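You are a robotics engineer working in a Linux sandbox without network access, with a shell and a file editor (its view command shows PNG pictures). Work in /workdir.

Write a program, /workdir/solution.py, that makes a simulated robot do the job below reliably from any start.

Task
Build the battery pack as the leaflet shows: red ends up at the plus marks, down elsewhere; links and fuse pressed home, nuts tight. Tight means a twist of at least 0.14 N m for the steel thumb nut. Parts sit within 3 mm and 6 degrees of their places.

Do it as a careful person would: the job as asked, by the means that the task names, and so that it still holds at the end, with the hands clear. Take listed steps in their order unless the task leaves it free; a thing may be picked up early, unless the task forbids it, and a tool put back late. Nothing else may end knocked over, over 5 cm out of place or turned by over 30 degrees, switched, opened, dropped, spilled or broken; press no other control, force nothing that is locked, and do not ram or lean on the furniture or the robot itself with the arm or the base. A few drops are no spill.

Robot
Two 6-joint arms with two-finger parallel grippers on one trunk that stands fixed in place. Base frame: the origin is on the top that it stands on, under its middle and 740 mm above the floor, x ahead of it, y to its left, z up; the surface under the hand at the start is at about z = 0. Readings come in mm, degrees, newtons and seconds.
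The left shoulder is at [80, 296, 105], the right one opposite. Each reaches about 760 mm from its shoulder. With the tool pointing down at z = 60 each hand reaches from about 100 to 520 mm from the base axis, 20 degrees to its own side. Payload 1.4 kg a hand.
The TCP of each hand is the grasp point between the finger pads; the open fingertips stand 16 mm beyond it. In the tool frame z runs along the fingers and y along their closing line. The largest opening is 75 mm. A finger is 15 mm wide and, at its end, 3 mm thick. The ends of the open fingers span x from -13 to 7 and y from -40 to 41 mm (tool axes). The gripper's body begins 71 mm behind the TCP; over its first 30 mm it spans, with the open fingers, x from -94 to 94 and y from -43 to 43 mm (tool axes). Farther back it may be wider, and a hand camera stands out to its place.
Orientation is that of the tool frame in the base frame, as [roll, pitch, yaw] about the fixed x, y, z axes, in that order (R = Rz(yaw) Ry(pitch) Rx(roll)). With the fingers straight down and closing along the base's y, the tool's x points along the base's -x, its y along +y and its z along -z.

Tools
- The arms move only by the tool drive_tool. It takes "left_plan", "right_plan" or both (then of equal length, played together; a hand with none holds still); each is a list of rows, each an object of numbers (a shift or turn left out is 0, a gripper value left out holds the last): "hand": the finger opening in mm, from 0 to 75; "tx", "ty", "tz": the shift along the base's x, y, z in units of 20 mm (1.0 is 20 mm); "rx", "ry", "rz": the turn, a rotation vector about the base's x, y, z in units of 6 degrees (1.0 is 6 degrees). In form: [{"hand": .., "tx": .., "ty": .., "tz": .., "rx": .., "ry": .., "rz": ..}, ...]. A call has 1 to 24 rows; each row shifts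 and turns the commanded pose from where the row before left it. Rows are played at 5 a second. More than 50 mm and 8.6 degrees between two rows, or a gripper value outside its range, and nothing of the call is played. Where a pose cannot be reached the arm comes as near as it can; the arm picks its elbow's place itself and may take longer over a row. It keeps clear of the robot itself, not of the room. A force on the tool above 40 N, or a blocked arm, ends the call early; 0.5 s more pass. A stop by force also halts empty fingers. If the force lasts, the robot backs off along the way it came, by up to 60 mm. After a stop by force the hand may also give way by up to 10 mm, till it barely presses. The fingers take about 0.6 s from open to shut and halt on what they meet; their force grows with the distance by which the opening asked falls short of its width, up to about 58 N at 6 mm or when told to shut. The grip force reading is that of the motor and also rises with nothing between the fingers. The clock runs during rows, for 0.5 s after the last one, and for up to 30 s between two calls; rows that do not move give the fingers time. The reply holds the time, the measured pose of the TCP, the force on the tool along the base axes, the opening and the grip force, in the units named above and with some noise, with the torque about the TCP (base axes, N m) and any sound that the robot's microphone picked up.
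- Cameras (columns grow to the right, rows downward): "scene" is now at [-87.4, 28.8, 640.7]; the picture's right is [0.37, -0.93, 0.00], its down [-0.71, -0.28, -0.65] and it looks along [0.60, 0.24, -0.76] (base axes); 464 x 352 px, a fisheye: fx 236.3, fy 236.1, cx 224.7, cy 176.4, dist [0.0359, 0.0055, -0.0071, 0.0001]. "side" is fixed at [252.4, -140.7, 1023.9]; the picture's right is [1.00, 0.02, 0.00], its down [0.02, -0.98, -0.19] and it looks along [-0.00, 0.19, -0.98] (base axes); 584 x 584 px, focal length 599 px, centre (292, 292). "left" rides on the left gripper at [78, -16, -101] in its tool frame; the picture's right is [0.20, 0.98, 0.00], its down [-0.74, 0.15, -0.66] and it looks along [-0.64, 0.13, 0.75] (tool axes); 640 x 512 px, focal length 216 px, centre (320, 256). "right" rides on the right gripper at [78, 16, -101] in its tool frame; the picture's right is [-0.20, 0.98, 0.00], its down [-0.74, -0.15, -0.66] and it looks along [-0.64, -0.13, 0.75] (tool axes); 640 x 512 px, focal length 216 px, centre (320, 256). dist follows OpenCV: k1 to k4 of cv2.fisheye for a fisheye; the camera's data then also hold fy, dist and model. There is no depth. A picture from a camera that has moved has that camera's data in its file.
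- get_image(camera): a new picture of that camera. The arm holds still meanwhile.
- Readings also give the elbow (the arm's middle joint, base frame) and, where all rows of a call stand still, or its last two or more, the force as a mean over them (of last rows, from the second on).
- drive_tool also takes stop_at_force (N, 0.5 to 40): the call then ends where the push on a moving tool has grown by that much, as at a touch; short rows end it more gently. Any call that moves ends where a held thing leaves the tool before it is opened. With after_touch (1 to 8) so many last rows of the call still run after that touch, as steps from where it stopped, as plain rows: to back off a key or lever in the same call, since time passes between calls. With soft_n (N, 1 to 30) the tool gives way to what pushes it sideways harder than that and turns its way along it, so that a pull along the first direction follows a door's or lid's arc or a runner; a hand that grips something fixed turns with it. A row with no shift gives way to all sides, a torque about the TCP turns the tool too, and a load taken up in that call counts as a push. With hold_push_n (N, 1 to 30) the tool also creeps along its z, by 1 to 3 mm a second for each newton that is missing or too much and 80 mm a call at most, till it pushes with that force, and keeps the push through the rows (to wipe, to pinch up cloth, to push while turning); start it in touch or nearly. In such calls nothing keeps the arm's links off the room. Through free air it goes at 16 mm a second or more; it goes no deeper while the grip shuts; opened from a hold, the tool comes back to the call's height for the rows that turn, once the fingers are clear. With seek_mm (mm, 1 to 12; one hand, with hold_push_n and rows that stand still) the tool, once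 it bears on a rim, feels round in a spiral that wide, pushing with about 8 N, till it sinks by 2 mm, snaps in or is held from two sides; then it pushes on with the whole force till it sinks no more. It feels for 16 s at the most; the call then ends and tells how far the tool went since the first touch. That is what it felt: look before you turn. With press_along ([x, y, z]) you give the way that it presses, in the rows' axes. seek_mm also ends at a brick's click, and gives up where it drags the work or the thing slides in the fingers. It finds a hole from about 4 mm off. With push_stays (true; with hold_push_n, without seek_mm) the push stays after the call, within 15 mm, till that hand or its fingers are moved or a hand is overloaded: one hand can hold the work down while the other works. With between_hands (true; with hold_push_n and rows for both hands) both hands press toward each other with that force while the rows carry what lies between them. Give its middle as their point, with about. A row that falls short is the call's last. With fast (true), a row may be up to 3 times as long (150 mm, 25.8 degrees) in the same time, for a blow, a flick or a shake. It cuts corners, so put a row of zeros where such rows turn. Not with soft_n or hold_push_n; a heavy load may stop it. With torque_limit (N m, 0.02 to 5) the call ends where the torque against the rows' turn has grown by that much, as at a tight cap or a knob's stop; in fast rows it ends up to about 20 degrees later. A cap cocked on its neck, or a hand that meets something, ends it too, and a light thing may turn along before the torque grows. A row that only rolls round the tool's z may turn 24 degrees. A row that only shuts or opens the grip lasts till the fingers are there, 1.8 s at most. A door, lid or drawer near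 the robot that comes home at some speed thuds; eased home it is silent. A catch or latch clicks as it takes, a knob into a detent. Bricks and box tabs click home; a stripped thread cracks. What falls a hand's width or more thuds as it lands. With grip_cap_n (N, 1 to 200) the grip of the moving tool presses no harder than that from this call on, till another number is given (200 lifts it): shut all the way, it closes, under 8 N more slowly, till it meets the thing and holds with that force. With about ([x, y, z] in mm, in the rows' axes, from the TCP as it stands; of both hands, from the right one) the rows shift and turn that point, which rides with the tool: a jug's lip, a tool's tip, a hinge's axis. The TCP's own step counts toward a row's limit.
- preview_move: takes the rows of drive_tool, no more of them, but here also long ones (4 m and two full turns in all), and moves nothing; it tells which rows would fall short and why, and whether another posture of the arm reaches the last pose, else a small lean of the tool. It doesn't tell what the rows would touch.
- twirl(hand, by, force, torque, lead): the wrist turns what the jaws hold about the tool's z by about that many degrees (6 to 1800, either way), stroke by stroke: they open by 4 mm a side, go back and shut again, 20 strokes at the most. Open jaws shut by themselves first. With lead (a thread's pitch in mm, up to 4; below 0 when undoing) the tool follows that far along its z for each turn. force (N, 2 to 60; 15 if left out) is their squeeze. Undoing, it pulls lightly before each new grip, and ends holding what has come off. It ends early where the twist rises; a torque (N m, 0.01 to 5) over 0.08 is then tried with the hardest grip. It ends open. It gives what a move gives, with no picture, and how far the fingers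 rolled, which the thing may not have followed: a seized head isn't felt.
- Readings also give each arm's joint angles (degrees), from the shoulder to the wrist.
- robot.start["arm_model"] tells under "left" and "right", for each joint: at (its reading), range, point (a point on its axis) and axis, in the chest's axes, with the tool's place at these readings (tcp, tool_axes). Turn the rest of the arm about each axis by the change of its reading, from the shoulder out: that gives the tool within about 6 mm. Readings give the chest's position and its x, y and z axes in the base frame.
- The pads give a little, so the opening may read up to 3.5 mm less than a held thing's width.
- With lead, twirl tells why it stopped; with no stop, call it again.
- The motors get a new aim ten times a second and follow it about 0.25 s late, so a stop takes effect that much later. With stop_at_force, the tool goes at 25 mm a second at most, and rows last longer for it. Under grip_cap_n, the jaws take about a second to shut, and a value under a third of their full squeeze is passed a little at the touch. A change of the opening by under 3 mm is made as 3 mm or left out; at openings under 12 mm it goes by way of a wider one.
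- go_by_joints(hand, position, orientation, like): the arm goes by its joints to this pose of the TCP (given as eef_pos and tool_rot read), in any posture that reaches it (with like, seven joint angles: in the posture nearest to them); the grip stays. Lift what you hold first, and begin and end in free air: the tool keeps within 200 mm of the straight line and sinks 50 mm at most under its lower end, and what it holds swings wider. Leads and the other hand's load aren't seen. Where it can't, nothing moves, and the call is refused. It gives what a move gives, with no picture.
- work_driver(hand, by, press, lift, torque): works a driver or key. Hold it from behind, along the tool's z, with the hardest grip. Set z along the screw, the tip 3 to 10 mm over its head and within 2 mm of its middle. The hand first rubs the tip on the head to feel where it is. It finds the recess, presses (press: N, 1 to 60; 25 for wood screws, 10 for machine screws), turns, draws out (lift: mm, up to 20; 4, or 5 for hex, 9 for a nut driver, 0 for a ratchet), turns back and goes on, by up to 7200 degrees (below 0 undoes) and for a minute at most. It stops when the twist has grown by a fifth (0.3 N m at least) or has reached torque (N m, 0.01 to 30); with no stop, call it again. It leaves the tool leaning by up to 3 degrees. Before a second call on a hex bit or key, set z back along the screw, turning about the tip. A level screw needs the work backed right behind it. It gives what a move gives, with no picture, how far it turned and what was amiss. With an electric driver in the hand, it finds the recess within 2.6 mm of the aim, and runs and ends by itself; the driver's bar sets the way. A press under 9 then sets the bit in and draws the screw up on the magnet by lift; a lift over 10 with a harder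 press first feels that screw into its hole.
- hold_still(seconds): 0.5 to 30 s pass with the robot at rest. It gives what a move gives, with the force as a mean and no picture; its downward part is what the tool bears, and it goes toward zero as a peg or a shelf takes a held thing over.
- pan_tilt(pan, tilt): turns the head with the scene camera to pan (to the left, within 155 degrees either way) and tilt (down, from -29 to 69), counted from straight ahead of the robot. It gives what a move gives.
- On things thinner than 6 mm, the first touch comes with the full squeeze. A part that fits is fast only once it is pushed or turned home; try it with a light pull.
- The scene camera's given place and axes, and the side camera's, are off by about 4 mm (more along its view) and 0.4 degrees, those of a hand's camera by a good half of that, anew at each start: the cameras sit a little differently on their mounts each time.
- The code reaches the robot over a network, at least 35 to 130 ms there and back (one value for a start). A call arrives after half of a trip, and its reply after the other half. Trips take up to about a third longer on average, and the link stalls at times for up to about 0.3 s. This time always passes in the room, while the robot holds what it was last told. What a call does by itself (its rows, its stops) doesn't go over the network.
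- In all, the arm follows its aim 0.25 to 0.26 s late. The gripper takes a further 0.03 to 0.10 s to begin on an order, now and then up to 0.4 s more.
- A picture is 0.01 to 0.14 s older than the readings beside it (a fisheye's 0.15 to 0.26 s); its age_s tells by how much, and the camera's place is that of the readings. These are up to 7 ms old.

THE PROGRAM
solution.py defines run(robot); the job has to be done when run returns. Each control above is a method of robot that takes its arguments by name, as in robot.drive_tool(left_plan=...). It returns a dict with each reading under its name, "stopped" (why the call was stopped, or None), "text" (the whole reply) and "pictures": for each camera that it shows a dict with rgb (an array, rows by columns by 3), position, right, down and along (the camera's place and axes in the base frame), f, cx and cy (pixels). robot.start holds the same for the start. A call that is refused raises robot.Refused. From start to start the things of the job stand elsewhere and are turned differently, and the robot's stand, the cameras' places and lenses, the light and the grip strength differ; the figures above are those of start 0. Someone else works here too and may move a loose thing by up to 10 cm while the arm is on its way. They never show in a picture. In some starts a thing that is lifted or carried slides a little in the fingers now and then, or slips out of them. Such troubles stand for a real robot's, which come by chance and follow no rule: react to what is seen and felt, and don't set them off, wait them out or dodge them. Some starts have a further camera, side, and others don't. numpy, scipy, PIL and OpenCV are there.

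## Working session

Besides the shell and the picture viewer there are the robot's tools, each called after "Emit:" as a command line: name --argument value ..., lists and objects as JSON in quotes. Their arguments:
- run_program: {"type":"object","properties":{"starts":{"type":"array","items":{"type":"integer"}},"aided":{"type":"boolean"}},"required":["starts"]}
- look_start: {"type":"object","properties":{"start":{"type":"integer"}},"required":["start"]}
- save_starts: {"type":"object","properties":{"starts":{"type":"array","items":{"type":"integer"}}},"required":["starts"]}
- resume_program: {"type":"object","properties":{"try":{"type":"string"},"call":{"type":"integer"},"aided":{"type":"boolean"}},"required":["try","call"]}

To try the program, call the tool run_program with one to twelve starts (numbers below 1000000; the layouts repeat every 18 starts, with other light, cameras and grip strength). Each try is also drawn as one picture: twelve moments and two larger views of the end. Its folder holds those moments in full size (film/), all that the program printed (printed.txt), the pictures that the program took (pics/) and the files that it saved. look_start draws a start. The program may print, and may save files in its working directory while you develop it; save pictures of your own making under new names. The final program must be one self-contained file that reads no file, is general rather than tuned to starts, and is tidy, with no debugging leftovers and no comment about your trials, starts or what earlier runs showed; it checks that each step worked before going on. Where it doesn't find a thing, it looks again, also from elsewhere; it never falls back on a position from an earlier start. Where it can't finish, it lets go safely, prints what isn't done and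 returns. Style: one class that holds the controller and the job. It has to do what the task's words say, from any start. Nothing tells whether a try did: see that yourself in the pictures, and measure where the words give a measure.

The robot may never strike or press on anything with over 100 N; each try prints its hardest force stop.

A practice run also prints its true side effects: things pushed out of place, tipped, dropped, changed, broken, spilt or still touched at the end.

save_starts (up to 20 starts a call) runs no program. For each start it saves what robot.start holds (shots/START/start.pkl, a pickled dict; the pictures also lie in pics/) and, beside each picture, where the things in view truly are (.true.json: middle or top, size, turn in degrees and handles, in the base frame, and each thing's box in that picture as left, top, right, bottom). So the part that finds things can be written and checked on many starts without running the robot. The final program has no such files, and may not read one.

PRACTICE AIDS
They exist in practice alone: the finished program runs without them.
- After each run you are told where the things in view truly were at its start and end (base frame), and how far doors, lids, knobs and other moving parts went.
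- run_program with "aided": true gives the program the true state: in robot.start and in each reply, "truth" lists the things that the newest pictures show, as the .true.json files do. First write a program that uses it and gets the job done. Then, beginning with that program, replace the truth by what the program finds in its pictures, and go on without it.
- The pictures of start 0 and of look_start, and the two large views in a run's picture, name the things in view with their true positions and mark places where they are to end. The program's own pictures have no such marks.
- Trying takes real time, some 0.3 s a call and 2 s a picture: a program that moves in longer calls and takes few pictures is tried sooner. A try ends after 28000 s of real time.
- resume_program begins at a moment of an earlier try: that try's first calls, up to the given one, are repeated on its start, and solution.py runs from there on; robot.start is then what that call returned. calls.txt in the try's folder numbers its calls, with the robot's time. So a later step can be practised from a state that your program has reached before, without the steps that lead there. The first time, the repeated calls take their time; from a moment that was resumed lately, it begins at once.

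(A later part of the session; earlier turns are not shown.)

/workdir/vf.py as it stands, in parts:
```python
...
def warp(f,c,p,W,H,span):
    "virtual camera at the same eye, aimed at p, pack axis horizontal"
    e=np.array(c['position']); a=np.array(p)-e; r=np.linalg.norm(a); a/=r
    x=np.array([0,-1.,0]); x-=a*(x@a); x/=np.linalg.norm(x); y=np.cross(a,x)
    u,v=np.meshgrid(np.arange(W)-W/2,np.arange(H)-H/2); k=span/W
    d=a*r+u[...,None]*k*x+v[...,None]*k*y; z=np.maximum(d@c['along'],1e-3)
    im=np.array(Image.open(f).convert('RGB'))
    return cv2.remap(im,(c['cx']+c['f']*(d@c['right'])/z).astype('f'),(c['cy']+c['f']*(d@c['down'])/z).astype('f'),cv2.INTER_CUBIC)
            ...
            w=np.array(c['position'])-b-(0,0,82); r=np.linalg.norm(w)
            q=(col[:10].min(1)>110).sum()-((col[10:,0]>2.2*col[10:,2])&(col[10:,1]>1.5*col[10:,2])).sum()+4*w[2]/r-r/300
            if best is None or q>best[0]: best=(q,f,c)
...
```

Emit:
run_program --starts '[198,200,201,202,204,205,209,210,211,212,214,215]'

```text
start 198: the program ran to its end; ended at 2194 s after 1484 calls; force stops 0; side effects: none; picture: runs/046_start198/film.png
truly, at the start (base frame, mm): light blue lithium cell middle [248.0, 354.0, 9.0], turned 0.0 degrees; light blue lithium cell middle [297.0, 353.0, 9.0], turned 0.0 degrees; light blue lithium cell middle [205.0, 243.0, 33.0], turned 61.0 degrees; light blue lithium cell middle [243.0, 194.0, 43.0], turned -179.0 degrees; light blue lithium cell middle [452.0, 193.0, 43.0], turned 124.0 degrees; light blue lithium cell middle [402.0, 182.0, 43.0], turned 166.0 degrees; light blue lithium cell middle [469.0, 86.0, 33.0], turned 169.0 degrees; light blue lithium cell middle [404.0, 223.0, 43.0], turned -90.0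 degrees; white cell holder middle [253.0, 40.0, 22.0], turned -90.0 degrees; black spacer middle [472.0, -139.0, 7.0], turned 28.0 degrees; black spacer middle [454.0, -166.0, 17.0], turned -126.0 degrees; protection board middle [426.0, -39.0, 23.0], turned 93.0 degrees; orange link middle [320.0, -187.0, 17.0], turned 177.0 degrees; orange link middle [365.0, -279.0, 7.0], turned 170.0 degrees; orange link middle [78.0, -96.0, 7.0], turned -86.0 degrees; orange link middle [126.0, -213.0, 7.0], turned 177.0 degrees
truly, at the end (base frame, mm): light blue lithium cell middle [326.0, -1.0, 50.0], turned -147.0 degrees; light blue lithium cell middle [363.0, 26.0, 50.0], turned -178.0 degrees; light blue lithium cell middle [327.0, 55.0, 50.0], turned -34.0 degrees; light blue lithium cell middle [327.0, 83.0, 50.0], turned 168.0 degrees; light blue lithium cell middle [363.0, -2.0, 50.0], turned 115.0 degrees; light blue lithium cell middle [363.0, 54.0, 50.0], turned 137.0 degrees; light blue lithium cell middle [364.0, 82.0, 50.0], turned -60.0 degrees; light blue lithium cell middle [327.0, 27.0, 50.0], turned -121.0 degrees; white cell holder middle [345.0, 41.0, 78.0], turned -91.0 degrees; black spacer middle [346.0, 112.0, 89.0], turned 92.0 degrees; black spacer middle [344.0, -32.0, 89.0], turned -89.0 degrees; protection board middle [345.0, 40.0, 103.0], turned -91.0 degrees; orange link middle [345.0, 55.0, 84.0], turned -91.0 degrees; orange link middle [346.0, 83.0, 84.0], turned -91.0 degrees; orange link middle [345.0, 27.0, 84.0], turned -91.0 degrees; orange link middle [345.0, -1.0, 84.0], turned -91.0 degrees
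Trying anew: the cell is not in the left hand.
Trying anew: the nut is not seen as it was thought to lie.
Trying anew: the nut had to be pushed out of its spot.
The battery pack is built.

start 200: the program ran to its end; ended at 2243 s after 1532 calls; force stops 0; side effects: none; picture: runs/046_start200/film.png
truly, at the start (base frame, mm): light blue lithium cell middle [157.0, 216.0, 33.0], turned -172.0 degrees; light blue lithium cell middle [324.0, 229.0, 33.0], turned -121.0 degrees; light blue lithium cell middle [168.0, 168.0, 43.0], turned 29.0 degrees; light blue lithium cell middle [174.0, 82.0, 43.0], turned 89.0 degrees; light blue lithium cell middle [431.0, 139.0, 33.0], turned -92.0 degrees; light blue lithium cell middle [321.0, 72.0, 43.0], turned 80.0 degrees; light blue lithium cell middle [388.0, 151.0, 43.0], turned 17.0 degrees; light blue lithium cell middle [428.0, 102.0, 33.0], turned -71.0 degrees; white cell holder middle [203.0, -60.0, 22.0], turned -90.0 degrees; black spacer middle [433.0, -19.0, 7.0], turned -38.0 degrees; black spacer middle [366.0, 50.0, 17.0], turned -167.0 degrees; protection board middle [375.0, -60.0, 25.0], turned -90.0 degrees; orange link middle [66.0, -164.0, 7.0], turned 28.0 degrees; orange link middle [334.0, -383.0, 7.0], turned 177.0 degrees; orange link middle [239.0, -188.0, 17.0], turned -24.0 degrees; steel thumb nut middle [332.0, -260.0, 17.0], turned 150.0 degrees
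truly, at the end (base frame, mm): light blue lithium cell middle [313.0, -17.0, 50.0], turned 125.0 degrees; light blue lithium cell middle [277.0, -101.0, 50.0], turned -87.0 degrees; light blue lithium cell middle [312.0, -101.0, 50.0], turned -12.0 degrees; light blue lithium cell middle [277.0, -73.0, 50.0], turned 58.0 degrees; light blue lithium cell middle [313.0, -73.0, 50.0], turned -134.0 degrees; light blue lithium cell middle [277.0, -17.0, 50.0], turned 95.0 degrees; light blue lithium cell middle [312.0, -45.0, 50.0], turned -73.0 degrees; light blue lithium cell middle [277.0, -45.0, 50.0], turned 175.0 degrees; white cell holder middle [295.0, -59.0, 78.0], turned -90.0 degrees; black spacer middle [294.0, -132.0, 89.0], turned -77.0 degrees; black spacer middle [295.0, 12.0, 89.0], turned -168.0 degrees; protection board middle [295.0, -60.0, 103.0], turned -90.0 degrees; orange link middle [295.0, -73.0, 84.0], turned 90.0 degrees; orange link middle [295.0, -17.0, 84.0], turned -90.0 degrees; orange link middle [295.0, -45.0, 84.0], turned -90.0 degrees; orange link middle [295.0, -101.0, 84.0], turned 90.0 degrees
Trying anew: the nut is not seen as it was thought to lie.
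Trying anew: the right hand missed the fuse.
The battery pack is built.

start 201: the program ran to its end; ended at 2177 s after 1587 calls; force stops 1, the hardest at 40 N; side effects: none; picture: runs/046_start201/film.png
truly, at the start (base frame, mm): light blue lithium cell middle [224.0, 8.0, 43.0], turned -4.0 degrees; light blue lithium cell middle [312.0, 23.0, 43.0], turned 38.0 degrees; light blue lithium cell middle [222.0, 91.0, 43.0], turned -134.0 degrees; light blue lithium cell middle [241.0, -27.0, 43.0], turned 45.0 degrees; light blue lithium cell middle [358.0, 67.0, 43.0], turned -90.0 degrees; light blue lithium cell middle [333.0, -46.0, 43.0], turned 89.0 degrees; light blue lithium cell middle [367.0, -40.0, 43.0], turned 41.0 degrees; light blue lithium cell middle [443.0, 2.0, 43.0], turned -172.0 degrees; white cell holder middle [253.0, -160.0, 22.0], turned -90.0 degrees; black spacer middle [468.0, -295.0, 7.0], turned -77.0 degrees; black spacer middle [387.0, -373.0, 17.0], turned 79.0 degrees; protection board middle [460.0, -117.0, 16.0], turned -89.0 degrees; orange link middle [287.0, -299.0, 17.0], turned -51.0 degrees; orange link middle [338.0, -440.0, 7.0], turned -93.0 degrees; orange link middle [149.0, -334.0, 7.0], turned 148.0 degrees; orange link middle [217.0, -532.0, 7.0], turned -130.0 degrees
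truly, at the end (base frame, mm): light blue lithium cell middle [362.0, -201.0, 50.0], turned -35.0 degrees; light blue lithium cell middle [326.0, -145.0, 50.0], turned 22.0 degrees; light blue lithium cell middle [362.0, -117.0, 50.0], turned -152.0 degrees; light blue lithium cell middle [326.0, -173.0, 50.0], turned 33.0 degrees; light blue lithium cell middle [327.0, -201.0, 50.0], turned 76.0 degrees; light blue lithium cell middle [362.0, -145.0, 50.0], turned 102.0 degrees; light blue lithium cell middle [326.0, -117.0, 50.0], turned 40.0 degrees; light blue lithium cell middle [362.0, -173.0, 50.0], turned -37.0 degrees; white cell holder middle [344.0, -159.0, 78.0], turned -90.0 degrees; black spacer middle [345.0, -231.0, 89.0], turned 110.0 degrees; protection board middle [345.0, -159.0, 103.0], turned -90.0 degrees; orange link middle [344.0, -173.0, 84.0], turned 89.0 degrees; orange link middle [345.0, -145.0, 84.0], turned 90.0 degrees; orange link middle [345.0, -117.0, 84.0], turned 90.0 degrees; orange link middle [345.0, -201.0, 84.0], turned 90.0 degrees; steel thumb nut middle [344.0, -231.0, 105.0], turned 112.0 degrees
Trying anew: the right hand missed the link.
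Trying anew: the way to the link is blocked.
The battery pack is built.

start 202: the program ran to its end; ended at 1979 s after 1416 calls; force stops 0; side effects: none; picture: runs/046_start202/film.png
truly, at the start (base frame, mm): light blue lithium cell middle [227.0, 229.0, 43.0], turned 35.0 degrees; light blue lithium cell middle [175.0, 186.0, 9.0], turned -90.0 degrees; light blue lithium cell middle [201.0, 297.0, 9.0], turned 23.0 degrees; light blue lithium cell middle [358.0, 255.0, 43.0], turned 172.0 degrees; light blue lithium cell middle [469.0, 177.0, 33.0], turned -169.0 degrees; light blue lithium cell middle [427.0, 123.0, 43.0], turned -159.0 degrees; light blue lithium cell middle [448.0, -123.0, 43.0], turned -46.0 degrees; light blue lithium cell middle [478.0, 124.0, 33.0], turned 174.0 degrees; white cell holder middle [253.0, -10.0, 22.0], turned -90.0 degrees; black spacer middle [476.0, 34.0, 7.0], turned -177.0 degrees; black spacer middle [453.0, -228.0, 17.0], turned 126.0 degrees; protection board middle [425.0, -10.0, 25.0], turned -90.0 degrees; orange link middle [194.0, -186.0, 12.0], turned 180.0 degrees; orange link middle [343.0, -302.0, 9.0], turned -75.0 degrees; orange link middle [318.0, -205.0, 17.0], turned -174.0 degrees; orange link middle [200.0, -269.0, 12.0], turned 180.0 degrees
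truly, at the end (base frame, mm): light blue lithium cell middle [362.0, -51.0, 50.0], turned -26.0 degrees; light blue lithium cell middle [362.0, 32.0, 50.0], turned -102.0 degrees; light blue lithium cell middle [327.0, 5.0, 50.0], turned -162.0 degrees; light blue lithium cell middle [326.0, -51.0, 50.0], turned -127.0 degrees; light blue lithium cell middle [362.0, 4.0, 50.0], turned 146.0 degrees; light blue lithium cell middle [326.0, 33.0, 50.0], turned -159.0 degrees; light blue lithium cell middle [327.0, -23.0, 50.0], turned -31.0 degrees; light blue lithium cell middle [362.0, -23.0, 50.0], turned -9.0 degrees; white cell holder middle [344.0, -9.0, 78.0], turned -90.0 degrees; black spacer middle [345.0, 63.0, 89.0], turned -134.0 degrees; black spacer middle [345.0, -81.0, 89.0], turned 157.0 degrees; protection board middle [345.0, -9.0, 103.0], turned -90.0 degrees; orange link middle [344.0, -51.0, 84.0], turned 90.0 degrees; orange link middle [344.0, 33.0, 84.0], turned -91.0 degrees; orange link middle [344.0, 5.0, 84.0], turned -90.0 degrees; orange link middle [344.0, -23.0, 84.0], turned 90.0 degrees
Trying anew: the nut is not seen as it was thought to lie.
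Trying anew: the nut is not seen as it was thought to lie.
The battery pack is built.

start 204: the program ran to its end; ended at 1917 s after 1341 calls; force stops 0; side effects: none; picture: runs/046_start204/film.png
truly, at the start (base frame, mm): light blue lithium cell middle [262.0, 54.0, 43.0], turned 93.0 degrees; light blue lithium cell middle [232.0, 184.0, 43.0], turned 123.0 degrees; light blue lithium cell middle [346.0, 251.0, 9.0], turned 180.0 degrees; light blue lithium cell middle [173.0, 114.0, 9.0], turned 90.0 degrees; light blue lithium cell middle [445.0, 104.0, 43.0], turned -55.0 degrees; light blue lithium cell middle [454.0, 158.0, 43.0], turned 21.0 degrees; light blue lithium cell middle [357.0, 167.0, 43.0], turned -177.0 degrees; light blue lithium cell middle [494.0, 53.0, 9.0], turned 92.0 degrees; white cell holder middle [253.0, -60.0, 22.0], turned -90.0 degrees; black spacer middle [378.0, -263.0, 17.0], turned 114.0 degrees; black spacer middle [345.0, -257.0, 17.0], turned 88.0 degrees; protection board middle [465.0, -138.0, 14.0], turned -94.0 degrees; orange link middle [354.0, -323.0, 17.0], turned -86.0 degrees; orange link middle [225.0, -197.0, 17.0], turned 172.0 degrees; orange link middle [283.0, -182.0, 17.0], turned -94.0 degrees; orange link middle [169.0, -331.0, 7.0], turned 13.0 degrees
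truly, at the end (base frame, mm): light blue lithium cell middle [328.0, -74.0, 50.0], turned 79.0 degrees; light blue lithium cell middle [363.0, -101.0, 50.0], turned 93.0 degrees; light blue lithium cell middle [328.0, -101.0, 50.0], turned -108.0 degrees; light blue lithium cell middle [364.0, -18.0, 50.0], turned 116.0 degrees; light blue lithium cell middle [364.0, -46.0, 50.0], turned -73.0 degrees; light blue lithium cell middle [328.0, -45.0, 50.0], turned 83.0 degrees; light blue lithium cell middle [328.0, -17.0, 50.0], turned -178.0 degrees; light blue lithium cell middle [364.0, -74.0, 50.0], turned 13.0 degrees; white cell holder middle [346.0, -60.0, 78.0], turned -90.0 degrees; black spacer middle [346.0, 13.0, 89.0], turned 161.0 degrees; black spacer middle [346.0, -132.0, 89.0], turned 106.0 degrees; protection board middle [346.0, -59.0, 103.0], turned -90.0 degrees; orange link middle [346.0, -18.0, 84.0], turned -90.0 degrees; orange link middle [346.0, -46.0, 84.0], turned -90.0 degrees; orange link middle [345.0, -74.0, 84.0], turned 91.0 degrees; orange link middle [346.0, -102.0, 84.0], turned 90.0 degrees
The battery pack is built.

start 205: the program ran to its end; ended at 2069 s after 1479 calls; force stops 0; side effects: none; picture: runs/046_start205/film.png
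truly, at the start (base frame, mm): light blue lithium cell middle [286.0, 180.0, 33.0], turned -74.0 degrees; light blue lithium cell middle [266.0, 10.0, 43.0], turned 2.0 degrees; light blue lithium cell middle [172.0, 28.0, 43.0], turned -132.0 degrees; light blue lithium cell middle [222.0, 15.0, 43.0], turned -90.0 degrees; light blue lithium cell middle [308.0, 117.0, 43.0], turned -90.0 degrees; light blue lithium cell middle [400.0, 120.0, 43.0], turned 99.0 degrees; light blue lithium cell middle [396.0, 35.0, 43.0], turned -169.0 degrees; light blue lithium cell middle [310.0, 39.0, 43.0], turned -10.0 degrees; white cell holder middle [203.0, -110.0, 22.0], turned -90.0 degrees; black spacer middle [417.0, -310.0, 7.0], turned -151.0 degrees; black spacer middle [426.0, -125.0, 7.0], turned 38.0 degrees; protection board middle [375.0, -110.0, 25.0], turned -90.0 degrees; orange link middle [333.0, -353.0, 17.0], turned 22.0 degrees; orange link middle [238.0, -303.0, 17.0], turned -95.0 degrees; orange link middle [271.0, -429.0, 7.0], turned 168.0 degrees; steel thumb nut middle [284.0, -222.0, 17.0], turned 102.0 degrees
truly, at the end (base frame, mm): light blue lithium cell middle [276.0, -95.0, 50.0], turned -151.0 degrees; light blue lithium cell middle [277.0, -68.0, 50.0], turned 2.0 degrees; light blue lithium cell middle [276.0, -123.0, 50.0], turned -164.0 degrees; light blue lithium cell middle [312.0, -151.0, 50.0], turned -118.0 degrees; light blue lithium cell middle [276.0, -151.0, 50.0], turned -120.0 degrees; light blue lithium cell middle [312.0, -68.0, 50.0], turned -102.0 degrees; light blue lithium cell middle [312.0, -123.0, 50.0], turned -147.0 degrees; light blue lithium cell middle [312.0, -96.0, 50.0], turned -26.0 degrees; white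 cell holder middle [295.0, -110.0, 78.0], turned -90.0 degrees; black spacer middle [296.0, -37.0, 89.0], turned -103.0 degrees; black spacer middle [295.0, -181.0, 89.0], turned 8.0 degrees; protection board middle [295.0, -110.0, 103.0], turned -90.0 degrees; orange link middle [295.0, -152.0, 84.0], turned 90.0 degrees; orange link middle [295.0, -96.0, 84.0], turned 88.0 degrees; orange link middle [295.0, -68.0, 84.0], turned -91.0 degrees; orange link middle [295.0, -124.0, 84.0], turned -90.0 degrees
Trying anew: the nut has slid in the right hand.
Trying anew: the right hand missed the fuse.
Trying anew: the fuse had to be pushed out of its spot.
Trying anew: the right hand missed the fuse.
The battery pack is built.

start 209: the program ran to its end; ended at 1896 s after 1332 calls; force stops 0; side effects: none; picture: runs/046_start209/film.png
truly, at the start (base frame, mm): light blue lithium cell middle [426.0, 407.0, 43.0], turned -132.0 degrees; light blue lithium cell middle [467.0, 409.0, 33.0], turned -59.0 degrees; light blue lithium cell middle [223.0, 398.0, 43.0], turned -31.0 degrees; light blue lithium cell middle [301.0, 405.0, 43.0], turned 89.0 degrees; light blue lithium cell middle [423.0, 267.0, 43.0], turned -152.0 degrees; light blue lithium cell middle [471.0, 231.0, 33.0], turned 62.0 degrees; light blue lithium cell middle [470.0, 323.0, 33.0], turned -23.0 degrees; light blue lithium cell middle [363.0, 259.0, 43.0], turned 42.0 degrees; white cell holder middle [253.0, 140.0, 22.0], turned -90.0 degrees; black spacer middle [392.0, -65.0, 17.0], turned 76.0 degrees; black spacer middle [427.0, 15.0, 17.0], turned -178.0 degrees; protection board middle [425.0, 140.0, 25.0], turned -90.0 degrees; orange link middle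 [96.0, 33.0, 7.0], turned 84.0 degrees; orange link middle [216.0, -25.0, 17.0], turned -175.0 degrees; orange link middle [324.0, -178.0, 7.0], turned 1.0 degrees; orange link middle [93.0, -130.0, 7.0], turned 81.0 degrees
truly, at the end (base frame, mm): light blue lithium cell middle [363.0, 126.0, 50.0], turned -170.0 degrees; light blue lithium cell middle [363.0, 182.0, 50.0], turned 76.0 degrees; light blue lithium cell middle [327.0, 98.0, 50.0], turned 1.0 degrees; light blue lithium cell middle [327.0, 126.0, 50.0], turned 27.0 degrees; light blue lithium cell middle [328.0, 182.0, 50.0], turned 178.0 degrees; light blue lithium cell middle [328.0, 154.0, 50.0], turned 42.0 degrees; light blue lithium cell middle [363.0, 98.0, 50.0], turned -54.0 degrees; light blue lithium cell middle [363.0, 154.0, 50.0], turned 28.0 degrees; white cell holder middle [345.0, 140.0, 78.0], turned -90.0 degrees; black spacer middle [345.0, 68.0, 89.0], turned 76.0 degrees; black spacer middle [346.0, 212.0, 89.0], turned 180.0 degrees; protection board middle [346.0, 140.0, 103.0], turned -91.0 degrees; orange link middle [346.0, 154.0, 84.0], turned -91.0 degrees; orange link middle [346.0, 126.0, 84.0], turned -91.0 degrees; orange link middle [346.0, 182.0, 84.0], turned -90.0 degrees; orange link middle [345.0, 98.0, 84.0], turned -90.0 degrees
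The battery pack is built.

start 210: the program ran to its end; ended at 1960 s after 1351 calls; force stops 0; side effects: none; picture: runs/046_start210/film.png
truly, at the start (base frame, mm): light blue lithium cell middle [246.0, 202.0, 43.0], turned -46.0 degrees; light blue lithium cell middle [242.0, 44.0, 43.0], turned 83.0 degrees; light blue lithium cell middle [468.0, 178.0, 33.0], turned 167.0 degrees; light blue lithium cell middle [201.0, 71.0, 33.0], turned 135.0 degrees; light blue lithium cell middle [358.0, 167.0, 43.0], turned -90.0 degrees; light blue lithium cell middle [358.0, 123.0, 43.0], turned -90.0 degrees; light blue lithium cell middle [404.0, 167.0, 43.0], turned -90.0 degrees; light blue lithium cell middle [400.0, -173.0, 43.0], turned -178.0 degrees; white cell holder middle [253.0, -60.0, 22.0], turned -90.0 degrees; black spacer middle [461.0, 117.0, 7.0], turned -138.0 degrees; black spacer middle [447.0, -187.0, 17.0], turned 97.0 degrees; protection board middle [439.0, 10.0, 24.0], turned -79.0 degrees; orange link middle [138.0, -170.0, 7.0], turned 114.0 degrees; orange link middle [309.0, -207.0, 17.0], turned 24.0 degrees; orange link middle [317.0, -346.0, 7.0], turned 83.0 degrees; orange link middle [303.0, -393.0, 7.0], turned -77.0 degrees
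truly, at the end (base frame, mm): light blue lithium cell middle [327.0, -101.0, 50.0], turned 149.0 degrees; light blue lithium cell middle [328.0, -17.0, 50.0], turned 113.0 degrees; light blue lithium cell middle [363.0, -73.0, 50.0], turned -79.0 degrees; light blue lithium cell middle [363.0, -101.0, 50.0], turned 122.0 degrees; light blue lithium cell middle [363.0, -45.0, 50.0], turned -104.0 degrees; light blue lithium cell middle [363.0, -17.0, 50.0], turned 179.0 degrees; light blue lithium cell middle [328.0, -45.0, 50.0], turned 60.0 degrees; light blue lithium cell middle [327.0, -74.0, 50.0], turned -147.0 degrees; white cell holder middle [345.0, -60.0, 78.0], turned -90.0 degrees; black spacer middle [346.0, 13.0, 89.0], turned 177.0 degrees; black spacer middle [345.0, -131.0, 89.0], turned 124.0 degrees; protection board middle [345.0, -59.0, 103.0], turned -91.0 degrees; orange link middle [346.0, -74.0, 84.0], turned -91.0 degrees; orange link middle [345.0, -102.0, 84.0], turned 90.0 degrees; orange link middle [346.0, -18.0, 84.0], turned -90.0 degrees; orange link middle [346.0, -46.0, 84.0], turned -91.0 degrees
Trying anew: the fuse lies a little elsewhere.
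Trying anew: the fuse is not seen as it was thought to lie.
The battery pack is built.

start 211: the program ran to its end; ended at 2325 s after 1571 calls; force stops 0; side effects: none; picture: runs/046_start211/film.png
truly, at the start (base frame, mm): light blue lithium cell middle [172.0, 192.0, 9.0], turned 90.0 degrees; light blue lithium cell middle [262.0, 156.0, 43.0], turned 3.0 degrees; light blue lithium cell middle [382.0, 321.0, 33.0], turned 94.0 degrees; light blue lithium cell middle [318.0, 184.0, 43.0], turned 127.0 degrees; light blue lithium cell middle [404.0, 193.0, 43.0], turned 81.0 degrees; light blue lithium cell middle [495.0, 248.0, 9.0], turned -90.0 degrees; light blue lithium cell middle [404.0, 267.0, 43.0], turned -90.0 degrees; light blue lithium cell middle [413.0, 151.0, 43.0], turned 95.0 degrees; white cell holder middle [253.0, 40.0, 22.0], turned -90.0 degrees; black spacer middle [329.0, -146.0, 17.0], turned -24.0 degrees; black spacer middle [392.0, -171.0, 17.0], turned -5.0 degrees; protection board middle [425.0, 40.0, 25.0], turned -90.0 degrees; orange link middle [208.0, -77.0, 14.0], turned 180.0 degrees; orange link middle [279.0, -112.0, 17.0], turned -96.0 degrees; orange link middle [107.0, -96.0, 7.0], turned -124.0 degrees; orange link middle [223.0, -278.0, 7.0], turned 116.0 degrees
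truly, at the end (base frame, mm): light blue lithium cell middle [327.0, 55.0, 50.0], turned 48.0 degrees; light blue lithium cell middle [363.0, 54.0, 50.0], turned -30.0 degrees; light blue lithium cell middle [362.0, -2.0, 50.0], turned -9.0 degrees; light blue lithium cell middle [328.0, 83.0, 50.0], turned 82.0 degrees; light blue lithium cell middle [363.0, 82.0, 50.0], turned 130.0 degrees; light blue lithium cell middle [327.0, -1.0, 50.0], turned 11.0 degrees; light blue lithium cell middle [327.0, 27.0, 50.0], turned -149.0 degrees; light blue lithium cell middle [363.0, 26.0, 50.0], turned -98.0 degrees; white cell holder middle [345.0, 41.0, 78.0], turned -91.0 degrees; black spacer middle [346.0, 113.0, 89.0], turned 8.0 degrees; black spacer middle [344.0, -31.0, 89.0], turned 21.0 degrees; protection board middle [346.0, 41.0, 103.0], turned -91.0 degrees; orange link middle [344.0, -1.0, 84.0], turned -90.0 degrees; orange link middle [344.0, 27.0, 84.0], turned 90.0 degrees; orange link middle [345.0, 55.0, 84.0], turned -91.0 degrees; orange link middle [345.0, 83.0, 84.0], turned -90.0 degrees
Trying anew: the cell is not in the left hand.
Trying anew: the cell is not seen as it was thought to lie.
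Trying anew: the cell is not in the left hand.
Trying anew: the cell is not in the right hand.
Trying anew: the link was left as it hung.
The battery pack is built.

start 212: the program ran to its end; ended at 2128 s after 1575 calls; force stops 0; side effects: none; picture: runs/046_start212/film.png
truly, at the start (base frame, mm): light blue lithium cell middle [220.0, 320.0, 43.0], turned 168.0 degrees; light blue lithium cell middle [349.0, 455.0, 9.0], turned -180.0 degrees; light blue lithium cell middle [443.0, 383.0, 43.0], turned -177.0 degrees; light blue lithium cell middle [370.0, 266.0, 43.0], turned 68.0 degrees; light blue lithium cell middle [478.0, 94.0, 33.0], turned 79.0 degrees; light blue lithium cell middle [470.0, 230.0, 33.0], turned 28.0 degrees; light blue lithium cell middle [487.0, 278.0, 15.0], turned 97.0 degrees; white cell holder middle [253.0, 140.0, 22.0], turned -90.0 degrees; black spacer middle [340.0, -23.0, 17.0], turned 127.0 degrees; black spacer middle [333.0, 284.0, 17.0], turned 0.0 degrees; protection board middle [425.0, 140.0, 25.0], turned -90.0 degrees; orange link middle [158.0, 40.0, 7.0], turned -144.0 degrees; orange link middle [393.0, -116.0, 17.0], turned 84.0 degrees; orange link middle [206.0, -62.0, 14.0], turned -180.0 degrees; orange link middle [92.0, -95.0, 7.0], turned 179.0 degrees; steel thumb nut middle [420.0, 3.0, 17.0], turned 167.0 degrees
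truly, at the end (base frame, mm): light blue lithium cell middle [363.0, 154.0, 50.0], turned 92.0 degrees; light blue lithium cell middle [363.0, 98.0, 50.0], turned -13.0 degrees; light blue lithium cell middle [326.0, 98.0, 50.0], turned 101.0 degrees; light blue lithium cell middle [327.0, 126.0, 50.0], turned 37.0 degrees; light blue lithium cell middle [327.0, 154.0, 50.0], turned -35.0 degrees; light blue lithium cell middle [328.0, 182.0, 50.0], turned -2.0 degrees; light blue lithium cell middle [363.0, 182.0, 50.0], turned -169.0 degrees; white cell holder middle [345.0, 140.0, 78.0], turned -91.0 degrees; black spacer middle [344.0, 68.0, 89.0], turned 95.0 degrees; black spacer middle [346.0, 212.0, 89.0], turned -16.0 degrees; protection board middle [345.0, 140.0, 103.0], turned -91.0 degrees; orange link middle [345.0, 98.0, 84.0], turned -91.0 degrees; orange link middle [345.0, 182.0, 84.0], turned -91.0 degrees; orange link middle [345.0, 126.0, 84.0], turned -91.0 degrees; orange link middle [345.0, 154.0, 84.0], turned -91.0 degrees; steel thumb nut middle [346.0, 212.0, 105.0], turned 123.0 degrees
Trying anew: the way to the cell is blocked.
Trying anew: the cell is not seen as it was thought to lie.
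Trying anew: a cell had to be looked for again.
Trying anew: the cell is not seen as it was thought to lie.
Trying anew: the cell is not seen as it was thought to lie.
The battery pack is built.

start 214: the program ran to its end; ended at 2131 s after 1429 calls; force stops 0; side effects: none; picture: runs/046_start214/film.png
truly, at the start (base frame, mm): light blue lithium cell middle [262.0, 198.0, 43.0], turned 98.0 degrees; light blue lithium cell middle [425.0, 197.0, 43.0], turned -177.0 degrees; light blue lithium cell middle [243.0, 72.0, 43.0], turned 176.0 degrees; light blue lithium cell middle [202.0, 210.0, 33.0], turned 52.0 degrees; light blue lithium cell middle [326.0, 79.0, 43.0], turned 131.0 degrees; light blue lithium cell middle [361.0, -201.0, 43.0], turned -13.0 degrees; light blue lithium cell middle [446.0, 162.0, 43.0], turned -23.0 degrees; light blue lithium cell middle [442.0, 125.0, 43.0], turned 73.0 degrees; white cell holder middle [253.0, -60.0, 22.0], turned -90.0 degrees; black spacer middle [398.0, -196.0, 17.0], turned -135.0 degrees; black spacer middle [436.0, -290.0, 17.0], turned 103.0 degrees; protection board middle [425.0, -60.0, 25.0], turned -90.0 degrees; orange link middle [232.0, -244.0, 17.0], turned -7.0 degrees; orange link middle [343.0, -400.0, 7.0], turned -149.0 degrees; orange link middle [288.0, -230.0, 17.0], turned -28.0 degrees; orange link middle [149.0, -271.0, 7.0], turned 15.0 degrees
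truly, at the end (base frame, mm): light blue lithium cell middle [326.0, -101.0, 50.0], turned 57.0 degrees; light blue lithium cell middle [326.0, -45.0, 50.0], turned -123.0 degrees; light blue lithium cell middle [362.0, -101.0, 50.0], turned 147.0 degrees; light blue lithium cell middle [362.0, -17.0, 50.0], turned -124.0 degrees; light blue lithium cell middle [326.0, -17.0, 50.0], turned 117.0 degrees; light blue lithium cell middle [326.0, -73.0, 50.0], turned 16.0 degrees; light blue lithium cell middle [362.0, -73.0, 50.0], turned 84.0 degrees; light blue lithium cell middle [362.0, -45.0, 50.0], turned 44.0 degrees; white cell holder middle [344.0, -59.0, 78.0], turned -90.0 degrees; black spacer middle [345.0, -131.0, 89.0], turned -119.0 degrees; black spacer middle [344.0, 13.0, 89.0], turned 148.0 degrees; protection board middle [344.0, -60.0, 103.0], turned -90.0 degrees; orange link middle [344.0, -17.0, 84.0], turned -90.0 degrees; orange link middle [344.0, -101.0, 84.0], turned 90.0 degrees; orange link middle [344.0, -73.0, 84.0], turned 90.0 degrees; orange link middle [344.0, -45.0, 84.0], turned 90.0 degrees
Trying anew: a nut had to be looked for again.
Trying anew: the nut is not seen as it was thought to lie.
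The battery pack is built.

start 215: the program ran to its end; ended at 1957 s after 1417 calls; force stops 0; side effects: none; picture: runs/046_start215/film.png
truly, at the start (base frame, mm): light blue lithium cell middle [233.0, 285.0, 43.0], turned -26.0 degrees; light blue lithium cell middle [239.0, 191.0, 43.0], turned 106.0 degrees; light blue lithium cell middle [384.0, 329.0, 33.0], turned 5.0 degrees; light blue lithium cell middle [456.0, 324.0, 33.0], turned -168.0 degrees; light blue lithium cell middle [404.0, 267.0, 43.0], turned -71.0 degrees; light blue lithium cell middle [354.0, 182.0, 43.0], turned 79.0 degrees; light blue lithium cell middle [395.0, 166.0, 43.0], turned -4.0 degrees; light blue lithium cell middle [477.0, 67.0, 33.0], turned 114.0 degrees; white cell holder middle [253.0, 40.0, 22.0], turned -90.0 degrees; black spacer middle [444.0, 104.0, 17.0], turned 180.0 degrees; black spacer middle [411.0, 115.0, 17.0], turned -133.0 degrees; protection board middle [437.0, -73.0, 22.0], turned 100.0 degrees; orange link middle [399.0, -244.0, 9.0], turned -89.0 degrees; orange link middle [141.0, -61.0, 7.0], turned 37.0 degrees; orange link middle [202.0, -159.0, 7.0], turned 178.0 degrees; orange link middle [137.0, -205.0, 7.0], turned -175.0 degrees
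truly, at the end (base frame, mm): light blue lithium cell middle [327.0, -1.0, 50.0], turned 145.0 degrees; light blue lithium cell middle [362.0, -2.0, 50.0], turned 75.0 degrees; light blue lithium cell middle [328.0, 55.0, 50.0], turned 55.0 degrees; light blue lithium cell middle [363.0, 26.0, 50.0], turned -106.0 degrees; light blue lithium cell middle [363.0, 54.0, 50.0], turned -130.0 degrees; light blue lithium cell middle [328.0, 83.0, 50.0], turned 12.0 degrees; light blue lithium cell middle [327.0, 27.0, 50.0], turned -36.0 degrees; light blue lithium cell middle [364.0, 82.0, 50.0], turned -85.0 degrees; white cell holder middle [345.0, 41.0, 78.0], turned -91.0 degrees; black spacer middle [344.0, -32.0, 89.0], turned -121.0 degrees; black spacer middle [346.0, 113.0, 89.0], turned -134.0 degrees; protection board middle [345.0, 41.0, 103.0], turned -91.0 degrees; orange link middle [346.0, 55.0, 84.0], turned 88.0 degrees; orange link middle [346.0, 83.0, 84.0], turned -91.0 degrees; orange link middle [344.0, -1.0, 84.0], turned -91.0 degrees; orange link middle [345.0, 27.0, 84.0], turned -91.0 degrees
Trying anew: the left hand missed the board.
Trying anew: the left hand missed the board.
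Trying anew: the left hand missed the board.
Trying anew: the left hand missed the board.
Trying anew: the left hand missed the board.
Trying anew: the left hand missed the board.
Trying anew: the board has slid in the right hand.
Trying anew: the left hand missed the board.
Trying anew: the board is not in the right hand.
Trying anew: the fuse is not seen as it was thought to lie.
The battery pack is built.
```

```bash
cd /workdir && cp solution.py old/solution_046.py && cp -r src old/src046 && python - <<'E'
s=open('vf.py').read()
s=s.replace("+4*w[2]/r-r/300","+2*w[2]/r-r/300\n            wv=warp(f,c,b+(0,0,82),220,110,130).astype(float); q+=6*min(0.05,((wv[...,0]>2.6*wv[...,1])&(wv[...,0]>90)).mean())/0.05")
open('vf.py','w').write(s)
E
python vf.py 046 top; python vf.py 046 scene; python vf.py 046 last
```

```text
(no output)
```

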